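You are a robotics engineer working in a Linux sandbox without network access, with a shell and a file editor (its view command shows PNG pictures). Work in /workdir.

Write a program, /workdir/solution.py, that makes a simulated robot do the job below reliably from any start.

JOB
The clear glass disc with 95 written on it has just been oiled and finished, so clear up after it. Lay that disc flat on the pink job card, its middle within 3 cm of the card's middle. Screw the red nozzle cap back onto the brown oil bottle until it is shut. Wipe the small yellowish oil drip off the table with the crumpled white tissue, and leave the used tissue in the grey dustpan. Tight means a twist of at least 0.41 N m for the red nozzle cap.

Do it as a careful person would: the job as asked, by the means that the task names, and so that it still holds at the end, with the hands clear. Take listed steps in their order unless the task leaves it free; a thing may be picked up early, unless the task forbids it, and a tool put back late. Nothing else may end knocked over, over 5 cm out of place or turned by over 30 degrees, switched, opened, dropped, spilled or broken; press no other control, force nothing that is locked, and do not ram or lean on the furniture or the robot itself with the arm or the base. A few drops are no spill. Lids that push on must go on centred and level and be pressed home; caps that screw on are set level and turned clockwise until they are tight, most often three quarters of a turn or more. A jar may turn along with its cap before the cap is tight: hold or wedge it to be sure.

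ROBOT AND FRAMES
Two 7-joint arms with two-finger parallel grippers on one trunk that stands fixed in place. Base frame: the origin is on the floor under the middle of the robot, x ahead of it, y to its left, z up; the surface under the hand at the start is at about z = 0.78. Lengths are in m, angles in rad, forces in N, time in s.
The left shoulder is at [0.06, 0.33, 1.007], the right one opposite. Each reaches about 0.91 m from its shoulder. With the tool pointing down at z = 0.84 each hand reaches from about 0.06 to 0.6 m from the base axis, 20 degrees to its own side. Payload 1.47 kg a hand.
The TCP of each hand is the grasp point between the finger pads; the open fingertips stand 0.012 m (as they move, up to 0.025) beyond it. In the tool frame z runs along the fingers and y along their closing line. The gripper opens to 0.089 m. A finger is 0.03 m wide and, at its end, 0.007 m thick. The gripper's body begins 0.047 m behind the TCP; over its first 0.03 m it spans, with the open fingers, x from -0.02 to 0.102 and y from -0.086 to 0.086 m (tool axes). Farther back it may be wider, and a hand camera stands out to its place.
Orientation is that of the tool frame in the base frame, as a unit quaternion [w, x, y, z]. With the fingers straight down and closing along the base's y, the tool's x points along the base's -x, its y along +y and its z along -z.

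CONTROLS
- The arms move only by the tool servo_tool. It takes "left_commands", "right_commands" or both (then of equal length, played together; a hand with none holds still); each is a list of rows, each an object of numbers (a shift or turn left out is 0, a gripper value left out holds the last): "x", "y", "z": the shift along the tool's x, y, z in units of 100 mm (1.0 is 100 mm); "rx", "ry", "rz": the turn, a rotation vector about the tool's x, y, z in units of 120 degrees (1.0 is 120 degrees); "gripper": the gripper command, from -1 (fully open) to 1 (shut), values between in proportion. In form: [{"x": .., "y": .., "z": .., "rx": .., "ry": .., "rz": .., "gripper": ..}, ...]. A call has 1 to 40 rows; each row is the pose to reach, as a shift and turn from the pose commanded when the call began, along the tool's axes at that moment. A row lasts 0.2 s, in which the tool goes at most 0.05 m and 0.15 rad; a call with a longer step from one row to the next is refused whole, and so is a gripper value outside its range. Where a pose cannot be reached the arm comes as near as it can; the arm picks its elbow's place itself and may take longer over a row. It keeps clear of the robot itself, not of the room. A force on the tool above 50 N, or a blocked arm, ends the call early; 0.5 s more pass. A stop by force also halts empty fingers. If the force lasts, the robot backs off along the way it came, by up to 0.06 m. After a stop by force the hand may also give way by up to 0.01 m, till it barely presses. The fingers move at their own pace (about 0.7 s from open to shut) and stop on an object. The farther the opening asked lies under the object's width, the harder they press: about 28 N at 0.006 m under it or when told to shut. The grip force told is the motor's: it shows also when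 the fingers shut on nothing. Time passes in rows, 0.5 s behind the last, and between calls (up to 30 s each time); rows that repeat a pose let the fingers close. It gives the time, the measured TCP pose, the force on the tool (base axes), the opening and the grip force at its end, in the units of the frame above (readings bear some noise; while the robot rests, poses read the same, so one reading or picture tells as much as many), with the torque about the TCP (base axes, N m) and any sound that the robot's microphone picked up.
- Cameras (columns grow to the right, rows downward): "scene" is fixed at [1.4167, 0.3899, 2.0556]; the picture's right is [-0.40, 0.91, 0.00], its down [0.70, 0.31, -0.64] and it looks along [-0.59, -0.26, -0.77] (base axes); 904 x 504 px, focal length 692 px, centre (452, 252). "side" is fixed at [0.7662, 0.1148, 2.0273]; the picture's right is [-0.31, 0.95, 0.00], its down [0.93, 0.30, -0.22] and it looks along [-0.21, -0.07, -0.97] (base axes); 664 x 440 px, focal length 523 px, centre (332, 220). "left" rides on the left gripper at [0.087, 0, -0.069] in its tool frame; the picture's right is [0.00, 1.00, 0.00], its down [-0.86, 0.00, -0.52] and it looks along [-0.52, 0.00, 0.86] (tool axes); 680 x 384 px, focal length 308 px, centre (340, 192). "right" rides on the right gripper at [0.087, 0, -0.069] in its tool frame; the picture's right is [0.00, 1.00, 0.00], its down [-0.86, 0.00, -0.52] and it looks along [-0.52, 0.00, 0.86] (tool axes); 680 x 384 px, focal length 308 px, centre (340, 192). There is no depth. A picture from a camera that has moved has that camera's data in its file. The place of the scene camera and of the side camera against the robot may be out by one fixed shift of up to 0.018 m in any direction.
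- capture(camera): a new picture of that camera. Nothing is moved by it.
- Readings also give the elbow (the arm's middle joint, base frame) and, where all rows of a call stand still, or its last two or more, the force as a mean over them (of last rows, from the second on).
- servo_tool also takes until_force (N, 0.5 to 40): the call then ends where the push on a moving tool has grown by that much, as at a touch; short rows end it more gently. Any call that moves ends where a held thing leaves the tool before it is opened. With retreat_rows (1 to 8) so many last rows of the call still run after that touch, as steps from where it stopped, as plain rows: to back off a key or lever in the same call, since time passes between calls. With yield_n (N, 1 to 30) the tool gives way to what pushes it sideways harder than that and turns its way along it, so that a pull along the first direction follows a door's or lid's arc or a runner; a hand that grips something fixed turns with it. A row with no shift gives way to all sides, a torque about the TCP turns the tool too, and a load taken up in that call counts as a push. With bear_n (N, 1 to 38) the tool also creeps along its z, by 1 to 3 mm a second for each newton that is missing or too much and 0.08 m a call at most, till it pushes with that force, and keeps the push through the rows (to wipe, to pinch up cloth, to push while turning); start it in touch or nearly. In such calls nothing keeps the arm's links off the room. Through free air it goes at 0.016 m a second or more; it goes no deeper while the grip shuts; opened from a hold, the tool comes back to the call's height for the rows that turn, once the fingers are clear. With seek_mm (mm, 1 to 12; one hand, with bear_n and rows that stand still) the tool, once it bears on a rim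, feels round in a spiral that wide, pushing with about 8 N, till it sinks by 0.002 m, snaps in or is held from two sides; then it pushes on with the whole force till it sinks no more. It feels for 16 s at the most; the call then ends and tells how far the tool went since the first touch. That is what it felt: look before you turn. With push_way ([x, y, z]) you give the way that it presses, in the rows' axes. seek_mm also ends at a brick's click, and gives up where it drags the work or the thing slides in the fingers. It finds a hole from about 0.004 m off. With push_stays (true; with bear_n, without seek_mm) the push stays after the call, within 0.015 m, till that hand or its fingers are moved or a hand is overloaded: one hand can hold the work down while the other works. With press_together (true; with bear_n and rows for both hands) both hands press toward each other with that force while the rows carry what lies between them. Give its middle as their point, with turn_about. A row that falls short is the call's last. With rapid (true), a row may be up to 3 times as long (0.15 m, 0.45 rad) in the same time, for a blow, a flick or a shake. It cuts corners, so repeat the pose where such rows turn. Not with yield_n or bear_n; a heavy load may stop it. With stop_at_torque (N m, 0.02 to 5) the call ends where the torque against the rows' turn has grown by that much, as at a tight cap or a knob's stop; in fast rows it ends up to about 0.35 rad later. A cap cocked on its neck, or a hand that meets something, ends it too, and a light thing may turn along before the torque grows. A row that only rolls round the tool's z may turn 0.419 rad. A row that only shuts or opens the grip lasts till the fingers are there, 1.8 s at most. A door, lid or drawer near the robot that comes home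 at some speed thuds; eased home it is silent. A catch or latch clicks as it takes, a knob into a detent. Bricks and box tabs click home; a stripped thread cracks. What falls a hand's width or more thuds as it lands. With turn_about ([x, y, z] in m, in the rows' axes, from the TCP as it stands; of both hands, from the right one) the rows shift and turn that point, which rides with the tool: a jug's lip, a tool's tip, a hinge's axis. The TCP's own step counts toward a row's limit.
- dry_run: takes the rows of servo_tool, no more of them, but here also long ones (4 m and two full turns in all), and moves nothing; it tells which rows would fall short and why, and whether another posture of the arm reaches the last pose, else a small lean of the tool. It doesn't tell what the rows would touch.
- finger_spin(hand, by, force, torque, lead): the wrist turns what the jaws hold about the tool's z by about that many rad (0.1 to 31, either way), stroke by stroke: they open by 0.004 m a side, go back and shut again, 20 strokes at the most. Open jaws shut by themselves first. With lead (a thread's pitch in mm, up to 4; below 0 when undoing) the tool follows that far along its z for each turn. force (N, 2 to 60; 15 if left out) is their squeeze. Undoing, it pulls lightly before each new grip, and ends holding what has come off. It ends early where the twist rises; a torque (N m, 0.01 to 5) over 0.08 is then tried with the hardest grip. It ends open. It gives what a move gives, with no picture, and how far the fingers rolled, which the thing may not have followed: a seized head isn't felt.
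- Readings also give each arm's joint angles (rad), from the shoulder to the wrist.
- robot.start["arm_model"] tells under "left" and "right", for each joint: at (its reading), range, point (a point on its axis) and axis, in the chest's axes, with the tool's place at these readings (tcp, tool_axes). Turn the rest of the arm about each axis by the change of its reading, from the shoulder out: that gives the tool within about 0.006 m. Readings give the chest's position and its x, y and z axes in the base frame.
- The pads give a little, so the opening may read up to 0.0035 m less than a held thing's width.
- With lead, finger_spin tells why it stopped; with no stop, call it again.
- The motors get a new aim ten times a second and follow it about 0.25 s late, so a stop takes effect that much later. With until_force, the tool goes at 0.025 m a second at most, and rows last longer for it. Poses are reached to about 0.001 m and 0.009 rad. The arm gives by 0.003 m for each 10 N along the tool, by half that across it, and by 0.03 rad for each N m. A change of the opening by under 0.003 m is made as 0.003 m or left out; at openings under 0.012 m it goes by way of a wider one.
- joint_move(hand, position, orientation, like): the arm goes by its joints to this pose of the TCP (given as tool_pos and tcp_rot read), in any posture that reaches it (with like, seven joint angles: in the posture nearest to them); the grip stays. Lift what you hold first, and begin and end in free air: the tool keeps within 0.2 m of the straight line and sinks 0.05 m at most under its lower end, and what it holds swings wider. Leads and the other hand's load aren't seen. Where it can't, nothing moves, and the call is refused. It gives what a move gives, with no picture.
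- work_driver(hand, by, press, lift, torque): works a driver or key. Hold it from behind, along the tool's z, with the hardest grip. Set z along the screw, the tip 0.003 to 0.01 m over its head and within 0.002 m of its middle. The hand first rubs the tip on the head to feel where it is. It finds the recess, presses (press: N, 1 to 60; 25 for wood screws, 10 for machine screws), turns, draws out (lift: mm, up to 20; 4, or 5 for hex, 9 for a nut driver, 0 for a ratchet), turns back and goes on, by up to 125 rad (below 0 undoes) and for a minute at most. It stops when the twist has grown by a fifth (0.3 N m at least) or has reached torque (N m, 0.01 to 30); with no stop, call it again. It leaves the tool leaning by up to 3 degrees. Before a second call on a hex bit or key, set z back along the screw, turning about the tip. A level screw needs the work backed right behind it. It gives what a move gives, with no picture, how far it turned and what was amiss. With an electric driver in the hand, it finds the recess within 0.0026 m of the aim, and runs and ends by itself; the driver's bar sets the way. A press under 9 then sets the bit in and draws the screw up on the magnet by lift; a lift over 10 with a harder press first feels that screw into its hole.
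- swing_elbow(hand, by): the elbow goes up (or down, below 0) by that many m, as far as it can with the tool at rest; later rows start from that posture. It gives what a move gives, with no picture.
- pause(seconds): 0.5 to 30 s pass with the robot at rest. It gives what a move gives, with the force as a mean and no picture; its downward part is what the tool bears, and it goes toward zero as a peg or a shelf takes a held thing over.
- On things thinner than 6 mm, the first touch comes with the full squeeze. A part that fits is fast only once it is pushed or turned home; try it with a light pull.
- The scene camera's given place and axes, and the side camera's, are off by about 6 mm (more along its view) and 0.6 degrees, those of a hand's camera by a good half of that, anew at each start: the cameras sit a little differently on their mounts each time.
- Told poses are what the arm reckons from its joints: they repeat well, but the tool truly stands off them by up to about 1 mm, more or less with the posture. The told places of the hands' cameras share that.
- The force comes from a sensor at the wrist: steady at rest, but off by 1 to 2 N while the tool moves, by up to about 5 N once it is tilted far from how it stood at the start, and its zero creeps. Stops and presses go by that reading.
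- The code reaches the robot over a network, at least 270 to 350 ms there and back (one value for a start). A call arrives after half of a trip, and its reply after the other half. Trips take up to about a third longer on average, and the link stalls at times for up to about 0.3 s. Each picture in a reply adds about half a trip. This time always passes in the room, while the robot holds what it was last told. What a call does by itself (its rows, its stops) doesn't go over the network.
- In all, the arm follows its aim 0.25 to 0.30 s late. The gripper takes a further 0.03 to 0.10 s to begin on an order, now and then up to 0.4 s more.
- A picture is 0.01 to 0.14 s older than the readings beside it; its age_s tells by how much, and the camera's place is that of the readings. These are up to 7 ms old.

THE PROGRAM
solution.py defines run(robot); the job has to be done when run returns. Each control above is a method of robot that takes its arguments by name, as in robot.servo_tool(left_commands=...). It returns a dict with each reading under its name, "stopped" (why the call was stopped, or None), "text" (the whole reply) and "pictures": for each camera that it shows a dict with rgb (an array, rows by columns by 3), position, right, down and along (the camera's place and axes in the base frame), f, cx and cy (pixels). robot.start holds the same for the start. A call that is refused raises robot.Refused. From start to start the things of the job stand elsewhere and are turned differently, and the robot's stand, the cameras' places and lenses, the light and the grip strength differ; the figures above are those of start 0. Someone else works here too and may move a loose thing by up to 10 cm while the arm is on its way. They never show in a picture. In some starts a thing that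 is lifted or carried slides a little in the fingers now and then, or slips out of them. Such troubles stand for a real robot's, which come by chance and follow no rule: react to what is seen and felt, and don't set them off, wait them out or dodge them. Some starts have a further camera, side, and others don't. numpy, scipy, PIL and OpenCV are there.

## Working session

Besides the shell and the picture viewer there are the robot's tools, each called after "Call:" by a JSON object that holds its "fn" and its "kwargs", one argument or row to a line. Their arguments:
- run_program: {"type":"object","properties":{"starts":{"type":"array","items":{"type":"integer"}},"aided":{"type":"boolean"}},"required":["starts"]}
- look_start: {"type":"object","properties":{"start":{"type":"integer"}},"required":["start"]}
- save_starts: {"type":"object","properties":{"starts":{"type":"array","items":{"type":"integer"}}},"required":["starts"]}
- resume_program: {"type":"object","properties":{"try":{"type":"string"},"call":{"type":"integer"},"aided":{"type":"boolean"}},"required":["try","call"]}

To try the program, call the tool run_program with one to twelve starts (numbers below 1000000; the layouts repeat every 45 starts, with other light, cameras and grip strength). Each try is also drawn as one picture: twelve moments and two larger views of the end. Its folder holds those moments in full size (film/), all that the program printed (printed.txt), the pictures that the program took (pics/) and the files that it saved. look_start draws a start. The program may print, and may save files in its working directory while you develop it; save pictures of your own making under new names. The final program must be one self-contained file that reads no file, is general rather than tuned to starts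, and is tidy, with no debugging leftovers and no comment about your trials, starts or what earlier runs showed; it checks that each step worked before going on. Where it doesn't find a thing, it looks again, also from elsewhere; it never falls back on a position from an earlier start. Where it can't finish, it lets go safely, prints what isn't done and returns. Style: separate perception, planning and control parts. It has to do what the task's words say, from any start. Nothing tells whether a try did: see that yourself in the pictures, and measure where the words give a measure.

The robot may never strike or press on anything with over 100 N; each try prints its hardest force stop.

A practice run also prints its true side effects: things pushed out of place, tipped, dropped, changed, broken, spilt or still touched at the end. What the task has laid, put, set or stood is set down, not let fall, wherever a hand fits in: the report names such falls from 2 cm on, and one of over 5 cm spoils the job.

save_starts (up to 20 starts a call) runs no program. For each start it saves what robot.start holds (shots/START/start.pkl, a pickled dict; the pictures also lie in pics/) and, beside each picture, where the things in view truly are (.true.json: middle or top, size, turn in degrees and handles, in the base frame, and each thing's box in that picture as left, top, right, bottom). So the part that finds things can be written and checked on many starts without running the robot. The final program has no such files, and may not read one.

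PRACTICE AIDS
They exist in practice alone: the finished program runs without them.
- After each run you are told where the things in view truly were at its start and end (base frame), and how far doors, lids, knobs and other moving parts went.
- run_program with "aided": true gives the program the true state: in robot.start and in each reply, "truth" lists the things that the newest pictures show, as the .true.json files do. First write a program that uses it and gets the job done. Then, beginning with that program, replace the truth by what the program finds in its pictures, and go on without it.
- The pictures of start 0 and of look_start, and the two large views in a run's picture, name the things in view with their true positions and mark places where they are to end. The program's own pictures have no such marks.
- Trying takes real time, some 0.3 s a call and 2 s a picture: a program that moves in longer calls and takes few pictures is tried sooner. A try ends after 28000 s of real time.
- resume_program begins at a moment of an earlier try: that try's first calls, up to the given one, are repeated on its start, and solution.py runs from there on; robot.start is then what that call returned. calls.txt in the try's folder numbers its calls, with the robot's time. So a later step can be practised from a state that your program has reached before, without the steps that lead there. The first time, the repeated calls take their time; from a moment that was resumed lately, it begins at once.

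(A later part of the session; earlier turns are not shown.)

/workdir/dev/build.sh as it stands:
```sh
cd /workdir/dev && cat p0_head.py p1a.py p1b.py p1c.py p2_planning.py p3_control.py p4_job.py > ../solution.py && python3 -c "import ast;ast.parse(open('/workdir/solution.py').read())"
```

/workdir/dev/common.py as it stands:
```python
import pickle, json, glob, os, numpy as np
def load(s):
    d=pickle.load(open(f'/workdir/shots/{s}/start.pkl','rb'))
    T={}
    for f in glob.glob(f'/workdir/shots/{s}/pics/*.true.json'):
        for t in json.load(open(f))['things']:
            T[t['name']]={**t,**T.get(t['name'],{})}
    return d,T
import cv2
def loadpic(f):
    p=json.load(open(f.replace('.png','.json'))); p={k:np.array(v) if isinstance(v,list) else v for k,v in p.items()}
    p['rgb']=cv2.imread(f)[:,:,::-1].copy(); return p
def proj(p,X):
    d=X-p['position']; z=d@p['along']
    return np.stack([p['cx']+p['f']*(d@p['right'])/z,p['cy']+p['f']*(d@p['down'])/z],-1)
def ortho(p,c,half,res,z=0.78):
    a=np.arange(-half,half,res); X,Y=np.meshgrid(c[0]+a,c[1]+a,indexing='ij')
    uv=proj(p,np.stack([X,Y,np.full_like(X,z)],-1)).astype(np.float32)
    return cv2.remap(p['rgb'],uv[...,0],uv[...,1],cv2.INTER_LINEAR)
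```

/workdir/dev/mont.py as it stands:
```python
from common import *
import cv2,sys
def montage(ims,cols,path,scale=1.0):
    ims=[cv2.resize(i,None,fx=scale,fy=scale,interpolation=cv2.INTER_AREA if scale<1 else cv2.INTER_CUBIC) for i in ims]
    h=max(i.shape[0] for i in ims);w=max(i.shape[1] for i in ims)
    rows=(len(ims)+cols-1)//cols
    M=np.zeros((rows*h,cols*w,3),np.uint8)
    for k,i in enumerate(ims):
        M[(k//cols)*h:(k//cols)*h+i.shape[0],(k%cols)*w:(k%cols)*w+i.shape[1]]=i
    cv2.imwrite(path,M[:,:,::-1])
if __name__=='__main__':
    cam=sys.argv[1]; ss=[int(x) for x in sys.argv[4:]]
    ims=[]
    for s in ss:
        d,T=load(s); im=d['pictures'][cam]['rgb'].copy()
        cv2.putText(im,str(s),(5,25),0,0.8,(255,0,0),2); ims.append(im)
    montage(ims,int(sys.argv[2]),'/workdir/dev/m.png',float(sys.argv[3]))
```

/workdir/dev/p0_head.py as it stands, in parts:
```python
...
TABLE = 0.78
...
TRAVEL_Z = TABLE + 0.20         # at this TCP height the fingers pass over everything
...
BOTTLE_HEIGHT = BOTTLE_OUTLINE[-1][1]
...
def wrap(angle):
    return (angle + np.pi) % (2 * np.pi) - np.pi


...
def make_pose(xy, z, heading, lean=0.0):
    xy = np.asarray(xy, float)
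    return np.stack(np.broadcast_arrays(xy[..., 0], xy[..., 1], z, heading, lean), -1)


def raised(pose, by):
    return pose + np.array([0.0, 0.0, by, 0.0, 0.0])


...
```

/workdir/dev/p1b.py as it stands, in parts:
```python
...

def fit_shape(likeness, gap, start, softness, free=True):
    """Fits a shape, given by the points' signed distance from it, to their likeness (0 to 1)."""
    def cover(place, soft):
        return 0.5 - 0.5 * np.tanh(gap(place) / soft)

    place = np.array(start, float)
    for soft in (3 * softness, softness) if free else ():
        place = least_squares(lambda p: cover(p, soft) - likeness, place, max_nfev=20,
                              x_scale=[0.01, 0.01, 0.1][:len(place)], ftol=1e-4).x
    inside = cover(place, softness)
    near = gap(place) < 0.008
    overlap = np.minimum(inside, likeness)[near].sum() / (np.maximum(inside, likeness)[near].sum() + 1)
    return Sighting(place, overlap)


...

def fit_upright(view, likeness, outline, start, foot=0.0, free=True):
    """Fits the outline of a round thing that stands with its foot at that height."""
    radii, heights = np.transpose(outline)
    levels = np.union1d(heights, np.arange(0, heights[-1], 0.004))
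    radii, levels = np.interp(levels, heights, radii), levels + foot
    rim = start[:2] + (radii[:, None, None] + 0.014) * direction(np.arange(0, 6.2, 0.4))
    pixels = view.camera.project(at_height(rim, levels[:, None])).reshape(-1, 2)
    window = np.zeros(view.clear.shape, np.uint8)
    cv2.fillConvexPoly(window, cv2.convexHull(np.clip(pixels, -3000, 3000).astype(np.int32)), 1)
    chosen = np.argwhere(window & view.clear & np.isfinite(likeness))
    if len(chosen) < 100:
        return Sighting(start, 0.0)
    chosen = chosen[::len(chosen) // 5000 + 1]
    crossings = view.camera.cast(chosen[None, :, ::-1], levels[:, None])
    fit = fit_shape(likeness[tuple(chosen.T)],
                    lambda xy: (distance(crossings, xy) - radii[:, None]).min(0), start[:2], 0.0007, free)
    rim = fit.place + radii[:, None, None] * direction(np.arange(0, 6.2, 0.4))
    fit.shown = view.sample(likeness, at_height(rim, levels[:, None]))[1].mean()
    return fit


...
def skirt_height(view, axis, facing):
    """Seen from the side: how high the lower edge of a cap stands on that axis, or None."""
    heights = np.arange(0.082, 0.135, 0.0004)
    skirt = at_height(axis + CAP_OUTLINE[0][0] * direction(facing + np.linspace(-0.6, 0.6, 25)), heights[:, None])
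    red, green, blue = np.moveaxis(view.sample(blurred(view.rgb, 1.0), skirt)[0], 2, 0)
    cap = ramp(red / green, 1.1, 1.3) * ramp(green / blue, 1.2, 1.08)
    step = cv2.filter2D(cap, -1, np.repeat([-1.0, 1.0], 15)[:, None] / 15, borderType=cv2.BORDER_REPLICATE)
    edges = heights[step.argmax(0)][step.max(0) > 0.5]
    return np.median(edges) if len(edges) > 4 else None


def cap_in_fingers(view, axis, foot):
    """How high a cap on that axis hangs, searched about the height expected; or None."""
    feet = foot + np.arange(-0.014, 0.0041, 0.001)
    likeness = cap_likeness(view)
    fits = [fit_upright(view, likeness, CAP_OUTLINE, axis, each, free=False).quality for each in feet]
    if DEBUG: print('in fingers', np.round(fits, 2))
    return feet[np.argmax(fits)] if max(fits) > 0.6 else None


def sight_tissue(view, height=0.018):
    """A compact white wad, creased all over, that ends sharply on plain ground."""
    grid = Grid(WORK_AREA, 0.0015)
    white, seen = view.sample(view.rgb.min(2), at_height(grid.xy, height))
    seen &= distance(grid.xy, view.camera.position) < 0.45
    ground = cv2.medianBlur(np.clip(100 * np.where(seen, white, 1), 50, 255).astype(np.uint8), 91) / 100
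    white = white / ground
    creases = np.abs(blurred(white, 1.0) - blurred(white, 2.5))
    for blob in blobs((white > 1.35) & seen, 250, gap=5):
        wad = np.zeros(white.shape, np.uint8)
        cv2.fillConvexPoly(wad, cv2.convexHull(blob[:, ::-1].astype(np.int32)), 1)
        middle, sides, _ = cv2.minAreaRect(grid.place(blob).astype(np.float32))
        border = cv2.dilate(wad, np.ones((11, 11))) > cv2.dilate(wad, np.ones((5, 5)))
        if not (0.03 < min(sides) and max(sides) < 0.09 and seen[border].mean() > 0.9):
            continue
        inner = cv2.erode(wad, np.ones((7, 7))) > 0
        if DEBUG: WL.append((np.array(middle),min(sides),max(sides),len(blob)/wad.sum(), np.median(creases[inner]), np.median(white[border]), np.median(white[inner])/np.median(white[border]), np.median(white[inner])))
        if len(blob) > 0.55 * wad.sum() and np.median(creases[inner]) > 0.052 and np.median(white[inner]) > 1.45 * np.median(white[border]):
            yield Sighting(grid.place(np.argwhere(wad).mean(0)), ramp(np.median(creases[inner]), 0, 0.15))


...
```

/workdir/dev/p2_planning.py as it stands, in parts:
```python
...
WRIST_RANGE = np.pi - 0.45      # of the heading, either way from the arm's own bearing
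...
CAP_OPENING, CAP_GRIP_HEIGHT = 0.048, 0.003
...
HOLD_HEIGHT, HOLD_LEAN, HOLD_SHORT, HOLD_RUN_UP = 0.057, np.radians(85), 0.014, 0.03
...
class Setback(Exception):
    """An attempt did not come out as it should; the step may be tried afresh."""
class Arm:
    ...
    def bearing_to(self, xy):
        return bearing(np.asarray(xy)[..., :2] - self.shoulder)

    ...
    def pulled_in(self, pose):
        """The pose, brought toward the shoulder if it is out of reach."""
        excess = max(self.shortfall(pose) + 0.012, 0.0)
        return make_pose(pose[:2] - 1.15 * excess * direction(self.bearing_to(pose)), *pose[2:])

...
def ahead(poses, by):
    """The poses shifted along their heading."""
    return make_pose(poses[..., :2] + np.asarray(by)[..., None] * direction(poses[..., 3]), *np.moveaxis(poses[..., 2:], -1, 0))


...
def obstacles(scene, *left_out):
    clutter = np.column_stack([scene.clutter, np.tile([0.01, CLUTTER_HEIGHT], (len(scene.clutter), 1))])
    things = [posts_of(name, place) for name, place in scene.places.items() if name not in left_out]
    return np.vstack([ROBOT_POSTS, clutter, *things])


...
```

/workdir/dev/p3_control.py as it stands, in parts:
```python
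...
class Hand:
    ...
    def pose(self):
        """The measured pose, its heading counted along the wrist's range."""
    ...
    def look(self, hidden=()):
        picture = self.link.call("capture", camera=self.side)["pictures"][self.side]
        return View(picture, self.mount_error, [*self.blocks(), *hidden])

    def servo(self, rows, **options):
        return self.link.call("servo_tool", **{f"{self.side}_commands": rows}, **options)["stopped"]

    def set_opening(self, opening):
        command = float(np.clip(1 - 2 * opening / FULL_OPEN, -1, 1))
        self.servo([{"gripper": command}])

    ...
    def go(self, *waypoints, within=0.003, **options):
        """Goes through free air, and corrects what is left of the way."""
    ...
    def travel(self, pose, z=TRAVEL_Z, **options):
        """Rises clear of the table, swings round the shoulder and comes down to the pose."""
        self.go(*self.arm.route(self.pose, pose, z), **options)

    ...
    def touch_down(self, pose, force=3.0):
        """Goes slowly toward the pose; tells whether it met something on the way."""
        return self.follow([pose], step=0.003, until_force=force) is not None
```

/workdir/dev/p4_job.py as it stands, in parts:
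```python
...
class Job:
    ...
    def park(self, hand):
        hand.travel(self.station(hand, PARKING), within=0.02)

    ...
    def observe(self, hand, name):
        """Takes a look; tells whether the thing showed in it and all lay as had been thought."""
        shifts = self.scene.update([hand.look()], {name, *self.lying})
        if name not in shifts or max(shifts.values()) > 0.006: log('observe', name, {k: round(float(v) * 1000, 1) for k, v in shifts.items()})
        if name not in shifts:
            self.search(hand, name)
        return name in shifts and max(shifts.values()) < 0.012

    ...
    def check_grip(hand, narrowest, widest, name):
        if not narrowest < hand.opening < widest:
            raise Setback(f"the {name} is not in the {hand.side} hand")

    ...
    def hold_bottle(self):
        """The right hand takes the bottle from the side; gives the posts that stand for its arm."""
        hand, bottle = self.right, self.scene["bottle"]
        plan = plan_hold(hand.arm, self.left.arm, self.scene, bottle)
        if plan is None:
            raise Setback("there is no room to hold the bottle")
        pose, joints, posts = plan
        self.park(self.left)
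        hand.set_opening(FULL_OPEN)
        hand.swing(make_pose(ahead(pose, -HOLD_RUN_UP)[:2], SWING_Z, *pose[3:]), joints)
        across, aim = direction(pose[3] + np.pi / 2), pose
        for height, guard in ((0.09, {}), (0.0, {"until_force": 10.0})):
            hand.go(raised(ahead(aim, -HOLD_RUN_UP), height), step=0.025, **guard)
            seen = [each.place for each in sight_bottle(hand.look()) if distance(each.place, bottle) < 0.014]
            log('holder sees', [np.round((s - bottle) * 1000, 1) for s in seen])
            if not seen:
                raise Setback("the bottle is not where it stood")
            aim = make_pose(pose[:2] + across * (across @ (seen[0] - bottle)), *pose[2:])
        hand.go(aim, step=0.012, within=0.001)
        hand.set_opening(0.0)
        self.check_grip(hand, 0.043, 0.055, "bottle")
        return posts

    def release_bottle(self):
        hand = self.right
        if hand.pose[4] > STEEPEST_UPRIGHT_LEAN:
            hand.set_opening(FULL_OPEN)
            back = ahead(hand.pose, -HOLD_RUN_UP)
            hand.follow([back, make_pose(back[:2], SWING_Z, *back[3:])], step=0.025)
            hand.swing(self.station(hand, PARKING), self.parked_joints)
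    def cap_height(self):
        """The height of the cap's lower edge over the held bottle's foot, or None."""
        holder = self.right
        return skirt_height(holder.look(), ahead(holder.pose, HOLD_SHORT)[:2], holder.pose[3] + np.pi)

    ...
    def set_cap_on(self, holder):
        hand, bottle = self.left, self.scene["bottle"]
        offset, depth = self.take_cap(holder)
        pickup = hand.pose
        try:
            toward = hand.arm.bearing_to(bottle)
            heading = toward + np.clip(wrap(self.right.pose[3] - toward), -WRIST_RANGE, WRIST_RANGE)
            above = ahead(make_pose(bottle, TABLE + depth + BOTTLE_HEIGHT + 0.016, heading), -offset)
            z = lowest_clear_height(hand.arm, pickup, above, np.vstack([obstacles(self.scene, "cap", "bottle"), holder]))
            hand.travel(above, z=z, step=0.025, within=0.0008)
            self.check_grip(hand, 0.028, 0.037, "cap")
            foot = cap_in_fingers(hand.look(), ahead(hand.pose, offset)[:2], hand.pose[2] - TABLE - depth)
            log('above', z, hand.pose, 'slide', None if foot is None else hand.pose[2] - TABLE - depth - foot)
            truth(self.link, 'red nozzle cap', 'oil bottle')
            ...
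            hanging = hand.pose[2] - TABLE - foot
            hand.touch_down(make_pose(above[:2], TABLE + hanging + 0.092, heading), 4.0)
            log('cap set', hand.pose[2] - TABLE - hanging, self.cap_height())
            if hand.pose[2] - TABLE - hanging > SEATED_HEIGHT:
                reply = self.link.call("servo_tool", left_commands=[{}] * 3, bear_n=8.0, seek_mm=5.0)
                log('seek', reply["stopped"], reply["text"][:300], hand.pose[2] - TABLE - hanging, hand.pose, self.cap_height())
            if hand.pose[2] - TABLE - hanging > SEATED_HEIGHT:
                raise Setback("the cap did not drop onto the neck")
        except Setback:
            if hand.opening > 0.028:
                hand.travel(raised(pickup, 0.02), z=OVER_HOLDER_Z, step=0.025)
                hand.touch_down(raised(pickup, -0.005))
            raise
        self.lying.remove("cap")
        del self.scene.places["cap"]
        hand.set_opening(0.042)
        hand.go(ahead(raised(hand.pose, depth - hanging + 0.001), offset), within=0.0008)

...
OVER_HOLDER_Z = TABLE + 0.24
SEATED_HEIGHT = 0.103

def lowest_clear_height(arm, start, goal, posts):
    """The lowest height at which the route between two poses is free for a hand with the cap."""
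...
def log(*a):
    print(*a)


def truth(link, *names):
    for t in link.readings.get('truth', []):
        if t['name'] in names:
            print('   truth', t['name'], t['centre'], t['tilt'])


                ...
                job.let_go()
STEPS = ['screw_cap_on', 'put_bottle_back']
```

Call:
{"fn": "run_program", "kwargs": {
  "starts": [0,2,23],
  "aided": true
}}

```text
start 0: the program ran to its end; ended at 209 s after 90 calls; force stops 0; side effects: none; picture: runs/018_start0/film.png
truly, at the start (base frame, m): seamed glass disc middle [0.403, 0.028, 0.782], turned 143.0 degrees; job card middle [0.281, 0.427, 0.781], turned -5.0 degrees; oil bottle middle [0.713, 0.114, 0.834], turned -70.0 degrees; crumpled tissue middle [0.534, -0.35, 0.796], its own corners [[0.505, -0.325, 0.78], [0.511, -0.379, 0.792], [0.556, -0.37, 0.78], [0.56, -0.34, 0.79]], 26% lying open; dustpan top [0.941, -0.259, 0.785], turned -93.0 degrees; red nozzle cap middle [0.54, 0.24, 0.802], turned -90.0 degrees; curled sandpaper middle [0.621, -0.182, 0.801], its own corners [[0.658, -0.207, 0.83], [0.583, -0.16, 0.83], [0.592, -0.144, 0.81], [0.668, -0.19, 0.809]], 36% lying open
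truly, at the end (base frame, m): seamed glass disc middle [0.403, 0.028, 0.782], turned 143.0 degrees; job card middle [0.281, 0.427, 0.781], turned -5.0 degrees; oil bottle middle [0.719, 0.113, 0.834], turned -64.0 degrees; crumpled tissue middle [0.534, -0.35, 0.796], its own corners [[0.505, -0.325, 0.78], [0.511, -0.379, 0.792], [0.556, -0.37, 0.78], [0.56, -0.34, 0.79]], 26% lying open; dustpan top [0.941, -0.259, 0.785], turned -93.0 degrees
survey misses set()
neck 0.0248
holder sees [array([-5.7,  2.4])]
holder sees [array([-5.2,  2.4])]
cap grip 0.0326 [ 0.541   0.2397  0.8069  2.5025 -0.0019] offset [ 1.6539 -0.1128] -1.3947729780749551 0.8555612585369243
above 0.9309 [0.6974 0.1454 0.9311 0.2043 0.    ] slide 0.0030000000000000027
   truth oil bottle [0.695, 0.145, 0.834] 0
   truth red nozzle cap [0.698, 0.146, 0.927] 0
cap set 0.10460000000000003 0.10639999999999986
seek stopped in row 3 (left hand): it sank and bears again, or is held from two sides; the commanded pose is now the measured one t: 130.0
left_tool_pos: [0.6944, 0.1452, 0.9052]
left_tcp_rot: [0.0, 0.995, 0.101, -0.001]
left_wrist_force: [-0.2, -1.3, 0.8]
left_mean force: [-0.85, -0.19, 6.7]
left_torque: [-0.02, -0.07, -0.01]
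left_grip_width: 0.0326
left_gripper_force: 27.6
left_joint angles: [-0.11, 0.841, 0.679, 1.14, -0.50 0.09530000000000005 [ 0.6944  0.1452  0.9052  0.2023 -0.002 ] 0.09439999999999993
spin the twist at the wrist rose to the torque asked for 4.573 [ 0.6948  0.1451  0.9017 -0.2951  0.0029] [ 0.     0.787  0.466  1.161 -0.335  1.265  0.15 ]
twist stopped in row 4 (left hand): the torque grew by the amount asked; the commanded pose is now the measured one [ 0.06 -0.03  0.01] [ 0.02 -0.04  0.13] -0.02235391999622971 28.4 [ 0.02  0.05 -0.12]
height 0.09079999999999995
   truth oil bottle [0.695, 0.145, 0.834] 1
   truth red nozzle cap [0.695, 0.146, 0.898] 1
neck 0.0326

start 2: the program ran to its end; ended at 304 s after 129 calls; force stops 0; side effects: none; picture: runs/018_start2/film.png
truly, at the start (base frame, m): seamed glass disc middle [0.325, 0.148, 0.782], turned 43.0 degrees; job card middle [0.308, 0.441, 0.781], turned -68.0 degrees; oil bottle middle [0.716, 0.292, 0.834], turned 46.0 degrees; crumpled tissue middle [0.534, -0.25, 0.796], its own corners [[0.505, -0.225, 0.78], [0.511, -0.279, 0.792], [0.556, -0.27, 0.78], [0.56, -0.24, 0.79]], 26% lying open; dustpan top [0.911, -0.146, 0.785], turned 172.0 degrees; curled sandpaper middle [0.621, -0.082, 0.801], its own corners [[0.658, -0.107, 0.83], [0.583, -0.06, 0.83], [0.592, -0.044, 0.81], [0.668, -0.09, 0.809]], 36% lying open; red nozzle cap middle [0.54, 0.34, 0.802], turned -90.0 degrees
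truly, at the end (base frame, m): seamed glass disc middle [0.325, 0.148, 0.782], turned 43.0 degrees; job card middle [0.308, 0.441, 0.781], turned -68.0 degrees; oil bottle middle [0.717, 0.292, 0.834], turned 33.0 degrees; crumpled tissue middle [0.534, -0.25, 0.796], its own corners [[0.505, -0.225, 0.78], [0.511, -0.279, 0.792], [0.556, -0.27, 0.78], [0.56, -0.24, 0.79]], 26% lying open; dustpan top [0.911, -0.146, 0.785], turned 172.0 degrees; blue bottle cap middle [0.488, -0.86, 0.953], turned -70.0 degrees; half grindstone middle [0.651, -0.535, 0.796], turned -90.0 degrees
survey misses set()
neck 0.0244
holder sees [array([0. , 0.3])]
holder sees [array([0.7, 0.6])]
cap grip 0.0328 [0.5382 0.3415 0.8058 2.488  0.0019] offset [ 0.8643 -0.6892] -1.1051967799226623 0.8160441747800753
above 0.9298 [ 0.6973  0.2605  0.9302  0.3112 -0.0065] slide 0.0030000000000000027
   truth oil bottle [0.698, 0.261, 0.834] 0
   truth red nozzle cap [0.693, 0.26, 0.918] 0
cap set 0.11320000000000008 0.10559999999999986
seek stopped in row 3 (left hand): it sank and bears again, or is held from two sides; the commanded pose is now the measured one t: 132.7
left_tool_pos: [0.702, 0.2606, 0.9128]
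left_tcp_rot: [-0.003, 0.988, 0.156, -0.001]
left_wrist_force: [0.7, 0.7, 0.8]
left_mean force: [-0.44, 0.28, 7.02]
left_torque: [-0.04, 0.0, 0.01]
left_grip_width: 0.0328
left_gripper_force: 27.9
left_joint angles: [-0.077, 0.686, 0.284, 1.25, -0.195, 0.10399999999999998 [ 0.702   0.2606  0.9128  0.3132 -0.001 ] 0.0995999999999999
screw_cap_on: the cap did not drop onto the neck
holder sees [array([-0.3,  0.3])]
holder sees [array([0.3, 0.3])]
cap grip 0.0328 [0.5396 0.3401 0.8063 2.4899 0.    ] offset [-0.104  -0.2941] -0.09571006338102464 0.8197089645493213
above 0.9303 [ 0.6959  0.2604  0.9308  0.3073 -0.002 ] slide -0.001999999999999974
   truth oil bottle [0.698, 0.261, 0.834] 0
   truth red nozzle cap [0.694, 0.261, 0.927] 0
cap set 0.10969999999999999 0.10639999999999986
seek stopped in row 3 (left hand): it sank and bears again, or is held from two sides; the commanded pose is now the measured one t: 224.2
left_tool_pos: [0.7, 0.2603, 0.9043]
left_tcp_rot: [-0.002, 0.988, 0.151, 0.001]
left_wrist_force: [0.8, 0.3, 0.9]
left_mean force: [-0.57, 0.12, 7.01]
left_torque: [0.02, 0.03, -0.01]
left_grip_width: 0.0328
left_gripper_force: 27.9
left_joint angles: [-0.105, 0.681, 0.319, 1.29, -0.218, 1 0.09999999999999995 [0.7    0.2603 0.9043 0.3033 0.0026] 0.0999999999999999
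spin the twist at the wrist rose to the torque asked for 4.416 [ 0.6971  0.2584  0.9044 -0.2609 -0.0012] [-0.08   0.667  0.279  1.304 -0.176  1.196 -0.056]
twist stopped in row 4 (left hand): the torque grew by the amount asked; the commanded pose is now the measured one [ 0.15 -0.05  0.01] [0.   0.   0.17] -0.026033739226308028 28.2 [ 0.02 -0.06  0.1 ]
height 0.09599999999999992
   truth oil bottle [0.695, 0.259, 0.834] 1
   truth red nozzle cap [0.696, 0.26, 0.898] 1
neck 0.0328

start 23: the program ran to its end; ended at 156 s after 63 calls; force stops 0; side effects: none; picture: runs/018_start23/film.png
truly, at the start (base frame, m): seamed glass disc middle [0.379, -0.029, 0.782], turned 44.0 degrees; job card middle [0.332, 0.305, 0.781], turned 131.0 degrees; oil bottle middle [0.441, 0.123, 0.834], turned -80.0 degrees; crumpled tissue middle [0.484, -0.35, 0.796], its own corners [[0.455, -0.325, 0.78], [0.461, -0.379, 0.792], [0.506, -0.37, 0.78], [0.51, -0.34, 0.79]], 26% lying open; dustpan top [0.823, -0.2, 0.785], turned 70.0 degrees; red nozzle cap middle [0.49, 0.24, 0.802], turned -90.0 degrees; curled sandpaper middle [0.571, -0.182, 0.801], its own corners [[0.608, -0.207, 0.83], [0.533, -0.16, 0.83], [0.542, -0.144, 0.81], [0.618, -0.19, 0.809]], 36% lying open
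truly, at the end (base frame, m): seamed glass disc middle [0.379, -0.029, 0.782], turned 44.0 degrees; job card middle [0.332, 0.305, 0.781], turned 131.0 degrees; oil bottle middle [0.439, 0.124, 0.834], turned -80.0 degrees; crumpled tissue middle [0.484, -0.35, 0.796], its own corners [[0.455, -0.325, 0.78], [0.461, -0.379, 0.792], [0.506, -0.37, 0.78], [0.51, -0.34, 0.79]], 26% lying open; dustpan top [0.823, -0.2, 0.785], turned 70.0 degrees; half grindstone middle [0.601, -0.635, 0.796], turned -90.0 degrees
survey misses set()
holder sees [array([-4.2, -2. ])]
holder sees [array([-3.4, -1.6])]
cap grip 0.0323 [ 0.4917  0.242   0.8058 -0.2023  0.0018] offset [-0.2034  1.8295] -0.5669104221867828 0.8992606786893764
above 0.9298 [ 0.443   0.1246  0.9302  0.084  -0.0058] slide 0.010000000000000009
   truth oil bottle [0.441, 0.123, 0.834] 0
   truth red nozzle cap [0.441, 0.124, 0.918] 0
cap set 0.10660000000000003 0.10539999999999985
seek stopped in row 3 (left hand): it sank and bears again, or is held from two sides; the commanded pose is now the measured one t: 104.6
left_tool_pos: [0.4419, 0.124, 0.9132]
left_tcp_rot: [0.0, 0.999, 0.047, 0.001]
left_wrist_force: [0.3, -0.9, 0.2]
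left_mean force: [-1.52, 0.09, 5.64]
left_torque: [0.0, 0.02, 0.0]
left_grip_width: 0.0328
left_gripper_force: 27.7
left_joint angles: [0.202, -0.056, 0.29, 2.265, 0.019, 0.929 0.09740000000000004 [0.4419 0.124  0.9132 0.094  0.002 ] 0.09599999999999992
spin the twist at the wrist rose to the torque asked for 4.52 [ 0.4406  0.1232  0.9015 -0.4128  0.002 ] [ 0.229 -0.04   0.267  2.285  0.014  0.894  0.073]
twist stopped in row 4 (left hand): the torque grew by the amount asked; the commanded pose is now the measured one [ 0.05 -0.02  0.  ] [0.05 0.   0.13] -0.022771918347458675 27.4 [ 0.04  0.04 -0.17]
height 0.09199999999999994
   truth oil bottle [0.439, 0.124, 0.834] 0
   truth red nozzle cap [0.439, 0.124, 0.898] 0
```

```bash
cd /workdir/dev && python3 - <<'EOF'
s=open('p1b.py').read()
a=s.index('def cap_in_fingers'); b=s.index('def sight_tissue')
s=s[:a]+s[b:]
s=s.replace('def fit_upright(view, likeness, outline, start, foot=0.0, free=True):','def fit_upright(view, likeness, outline, start, foot=0.0):')
s=s.replace("start[:2], 0.0007, free)","start[:2], 0.0007)").replace("def fit_shape(likeness, gap, start, softness, free=True):","def fit_shape(likeness, gap, start, softness):").replace("    for soft in (3 * softness, softness) if free else ():","    for soft in (3 * softness, softness):")
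s=s.replace("np.arange(0.082, 0.135, 0.0004)","np.arange(0.082, 0.137, 0.0004)")
open('p1b.py','w').write(s)
s=open('p4_job.py').read()
s=s.replace('''        pose, joints, posts = plan
        self.park(self.left)
''','''        pose, joints, posts = plan
        self.left.set_opening(CAP_OPENING)
        self.left.travel(self.left.arm.pulled_in(make_pose(bottle, TRAVEL_Z - 0.02, self.capping_heading(pose))))
        if not self.observe(self.left, "bottle"):
            raise Setback("things have been moved")
        log('bottle refined', (self.scene["bottle"] - bottle) * 1000)
        truth(self.link, 'oil bottle')
        self.park(self.left)
''')
s=s.replace('''        self.check_grip(hand, 0.043, 0.055, "bottle")
        return posts
''','''        self.check_grip(hand, 0.043, 0.055, "bottle")
        self.held_axis = seen[0]
        return posts

    def capping_heading(self, hold):
        """With this heading the left fingers leave the holder's view of the cap free."""
        toward = self.left.arm.bearing_to(self.scene["bottle"])
        return toward + np.clip(wrap(hold[3] - toward), -WRIST_RANGE, WRIST_RANGE)
''')
s=s.replace("skirt_height(holder.look(), ahead(holder.pose, HOLD_SHORT)[:2], holder.pose[3] + np.pi)","skirt_height(holder.look(), self.held_axis, holder.pose[3] + np.pi)")
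a=s.index('            toward = hand.arm.bearing_to(bottle)'); b=s.index('        except Setback:\n            if hand.opening > 0.028')
s=s[:a]+'''            heading = self.capping_heading(self.right.pose)
            above = ahead(make_pose(bottle, TABLE + depth + BOTTLE_HEIGHT + 0.016, heading), -offset)
            z = lowest_clear_height(hand.arm, pickup, above, np.vstack([obstacles(self.scene, "cap", "bottle"), holder]))
            hand.travel(above, z=z, step=0.025, within=0.0008)
            self.check_grip(hand, 0.028, 0.037, "cap")
            truth(self.link, 'red nozzle cap', 'oil bottle')
            hand.touch_down(raised(above, -0.032), 4.0)
            for last in (False, False, True):
                height = self.cap_height()
                log('cap set', hand.pose[2] - TABLE - depth, height, (hand.pose[:2] - above[:2]) * 1000)
                if height is not None and height < SEATED_HEIGHT:
                    break
                if last:
                    raise Setback("the cap did not drop onto the neck")
                hand.servo([{}] * 3, bear_n=8.0, seek_mm=6.0)
'''+s[b:]
s=s.replace("hand.go(ahead(raised(hand.pose, depth - hanging + 0.001), offset), within=0.0008)","hand.go(ahead(make_pose(hand.pose[:2], TABLE + SET_ON_HEIGHT + depth, heading), offset), within=0.0008)")
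s=s.replace("SEATED_HEIGHT = 0.103","SEATED_HEIGHT, SET_ON_HEIGHT = 0.103, 0.099")
s=s.replace("print('   truth', t['name'], t['centre'], t['tilt'])","print('   truth', t['name'], t['centre'], t['tilt'], t['yaw'])")
s=s.replace("STEPS = ['screw_cap_on', 'put_bottle_back']","STEPS = ['wipe', 'bin_tissue']")
open('p4_job.py','w').write(s)
EOF
sh build.sh
```

```text
(no output)
```

Call:
{"fn": "run_program", "kwargs": {
  "starts": [15,29,27],
  "aided": true
}}

```text
start 15: the program ran to its end; ended at 119 s after 48 calls; force stops 0; side effects: none; picture: runs/019_start15/film.png
truly, at the start (base frame, m): seamed glass disc middle [0.296, 0.301, 0.782], turned -62.0 degrees; job card middle [0.23, 0.448, 0.781], turned 60.0 degrees; oil bottle middle [0.603, 0.016, 0.834], turned -13.0 degrees; crumpled tissue middle [0.484, -0.3, 0.796], its own corners [[0.455, -0.275, 0.78], [0.461, -0.329, 0.792], [0.506, -0.32, 0.78], [0.51, -0.29, 0.79]], 26% lying open; dustpan top [0.953, -0.246, 0.785], turned 7.0 degrees; red nozzle cap middle [0.49, 0.29, 0.802], turned -90.0 degrees; curled sandpaper middle [0.571, -0.132, 0.801], its own corners [[0.608, -0.157, 0.83], [0.533, -0.11, 0.83], [0.542, -0.094, 0.81], [0.618, -0.14, 0.809]], 36% lying open
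truly, at the end (base frame, m): seamed glass disc middle [0.296, 0.301, 0.782], turned -62.0 degrees; job card middle [0.23, 0.448, 0.781], turned 60.0 degrees; oil bottle middle [0.603, 0.016, 0.834], turned -13.0 degrees; crumpled tissue middle [0.941, -0.24, 0.79], its own corners [[0.911, -0.22, 0.789], [0.928, -0.257, 0.784], [0.971, -0.252, 0.789], [0.952, -0.228, 0.789]], 16% lying open; dustpan top [0.953, -0.246, 0.785], turned 7.0 degrees; red nozzle cap middle [0.49, 0.29, 0.802], turned -90.0 degrees; half grindstone middle [0.601, -0.585, 0.796], turned -90.0 degrees; curled sandpaper middle [0.859, 0.156, 0.804], its own corners [[0.901, 0.202, 0.83], [0.819, 0.107, 0.83], [0.806, 0.119, 0.809], [0.888, 0.213, 0.809]], 32% lying open; blue bottle cap middle [0.438, -0.91, 0.953], turned -70.0 degrees; curled sandpaper middle [0.571, -0.132, 0.801], its own corners [[0.608, -0.157, 0.83], [0.533, -0.11, 0.83], [0.542, -0.094, 0.81], [0.618, -0.14, 0.809]], 36% lying open
truly, parts that move: tape hook slides from 0 (shut) to 46 (open) mm: -0 at the start, -0 to -0 on the way, -0 at the end
survey misses set()
observe tissue {'tissue': 9.1}
tissue grip 0.0028 27.6 [ 0.4841 -0.3017  0.8279  0.084   0.004 ]
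over drip 0.0028
wipe None 0.0028 [-0.1  0.6  0.8]
oil left 0.0 0.0 0.022886477 0.0028
drop [ 0.9146 -0.2501  0.8386  0.0931  0.7854] -0.016930280972084488
down None [ 0.9139 -0.2504  0.8402  0.088   0.7866] 0.0028 [0.  0.  0.5]
[]

start 29: the program ran to its end; ended at 121 s after 48 calls; force stops 0; side effects: none; picture: runs/019_start29/film.png
truly, at the start (base frame, m): seamed glass disc middle [0.227, 0.118, 0.782], turned -123.0 degrees; job card middle [0.272, 0.498, 0.781], turned -179.0 degrees; oil bottle middle [0.409, -0.079, 0.834], turned -107.0 degrees; crumpled tissue middle [0.484, -0.3, 0.796], its own corners [[0.455, -0.275, 0.78], [0.461, -0.329, 0.792], [0.506, -0.32, 0.78], [0.51, -0.29, 0.79]], 26% lying open; dustpan top [0.836, -0.133, 0.785], turned 109.0 degrees; curled sandpaper middle [0.571, -0.132, 0.801], its own corners [[0.608, -0.157, 0.83], [0.533, -0.11, 0.83], [0.542, -0.094, 0.81], [0.618, -0.14, 0.809]], 36% lying open; red nozzle cap middle [0.49, 0.29, 0.802], turned -90.0 degrees; dustpan middle [0.848, -0.169, 0.812], turned 109.0 degrees
truly, at the end (base frame, m): seamed glass disc middle [0.227, 0.118, 0.782], turned -123.0 degrees; job card middle [0.272, 0.498, 0.781], turned -179.0 degrees; oil bottle middle [0.409, -0.079, 0.834], turned -107.0 degrees; crumpled tissue middle [0.81, -0.127, 0.789], its own corners [[0.778, -0.118, 0.788], [0.795, -0.141, 0.785], [0.844, -0.134, 0.784], [0.83, -0.113, 0.789]], 16% lying open; dustpan top [0.836, -0.133, 0.785], turned 109.0 degrees; red nozzle cap middle [0.49, 0.29, 0.802], turned -90.0 degrees; half grindstone middle [0.601, -0.585, 0.796], turned -90.0 degrees; curled sandpaper middle [0.859, 0.156, 0.804], its own corners [[0.901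, 0.202, 0.83], [0.819, 0.107, 0.83], [0.806, 0.119, 0.809], [0.888, 0.213, 0.809]], 32% lying open; blue bottle cap middle [0.438, -0.91, 0.953], turned -70.0 degrees
survey misses set()
observe tissue {'tissue': 7.0, 'bottle': 0.6}
tissue grip 0.0024 27.8 [ 0.4836 -0.3009  0.8276  0.078   0.    ]
over drip 0.0024
wipe None 0.0024 [0.1 0.4 0.1]
oil left 1.6 0.4 0.117461696 0.0024
drop [ 0.798  -0.128   0.8291  0.2672  0.3491] -0.03888064449995332
down None [ 0.7973 -0.128   0.8284  0.2651  0.3531] 0.0024 [0.1 0.9 0.3]
[]

start 27: the program ran to its end; ended at 116 s after 48 calls; force stops 0; side effects: none; picture: runs/019_start27/film.png
truly, at the start (base frame, m): seamed glass disc middle [0.354, 0.056, 0.782], turned -11.0 degrees; job card middle [0.253, 0.327, 0.781], turned 14.0 degrees; oil bottle middle [0.533, 0.074, 0.834], turned 150.0 degrees; crumpled tissue middle [0.484, -0.35, 0.796], its own corners [[0.455, -0.325, 0.78], [0.461, -0.379, 0.792], [0.506, -0.37, 0.78], [0.51, -0.34, 0.79]], 26% lying open; dustpan top [0.756, -0.168, 0.785], turned 91.0 degrees; red nozzle cap middle [0.49, 0.24, 0.802], turned -90.0 degrees; curled sandpaper middle [0.571, -0.182, 0.801], its own corners [[0.608, -0.207, 0.83], [0.533, -0.16, 0.83], [0.542, -0.144, 0.81], [0.618, -0.19, 0.809]], 36% lying open
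truly, at the end (base frame, m): seamed glass disc middle [0.354, 0.056, 0.782], turned -11.0 degrees; job card middle [0.253, 0.327, 0.781], turned 14.0 degrees; oil bottle middle [0.533, 0.074, 0.834], turned 150.0 degrees; crumpled tissue middle [0.727, -0.151, 0.788], its own corners [[0.702, -0.157, 0.786], [0.719, -0.172, 0.786], [0.756, -0.163, 0.784], [0.734, -0.132, 0.786]], 15% lying open; dustpan top [0.756, -0.168, 0.785], turned 91.0 degrees; red nozzle cap middle [0.49, 0.24, 0.802], turned -90.0 degrees; half grindstone middle [0.601, -0.635, 0.796], turned -90.0 degrees; curled sandpaper middle [0.859, 0.106, 0.804], its own corners [[0.901, 0.152, 0.83], [0.819, 0.057, 0.83], [0.806, 0.069, 0.809], [0.888, 0.164, 0.809]], 32% lying open
survey misses set()
observe tissue {'tissue': 9.8}
tissue grip 0.0027 27.5 [ 0.4871 -0.3521  0.8279 -0.024   0.0001]
over drip 0.0027
wipe None 0.0027 [0.5 0.4 0.8]
oil left 0.0 0.0 0.01914762 0.0027
drop [ 0.7332 -0.152   0.8255  0.0082  0.    ] -0.025069531416406443
down None [ 0.7323 -0.1522  0.8236  0.008   0.    ] 0.0027 [0.3 0.  0.3]
[]
```

```bash
cd /workdir/dev; python3 - <<'EOF'
import glob,cv2
from mont import montage
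ims=[]
for r,idx in (('019_start15',[-9,-8,-7,-6,-5,-3,-2,-1]),('019_start29',[-7,-6,-3,-1])):
    fs=sorted(glob.glob(f'/workdir/runs/{r}/pics/*.png'))
    for i in idx:
        f=fs[i]
        im=cv2.imread(f)[:,:,::-1].copy(); cv2.putText(im,r[4:]+' '+f.split('/')[-1][:-4],(5,25),0,0.8,(255,0,0),2); ims.append(im)
montage(ims,3,'m.png',0.75)
EOF
```

```text
(no output)
```

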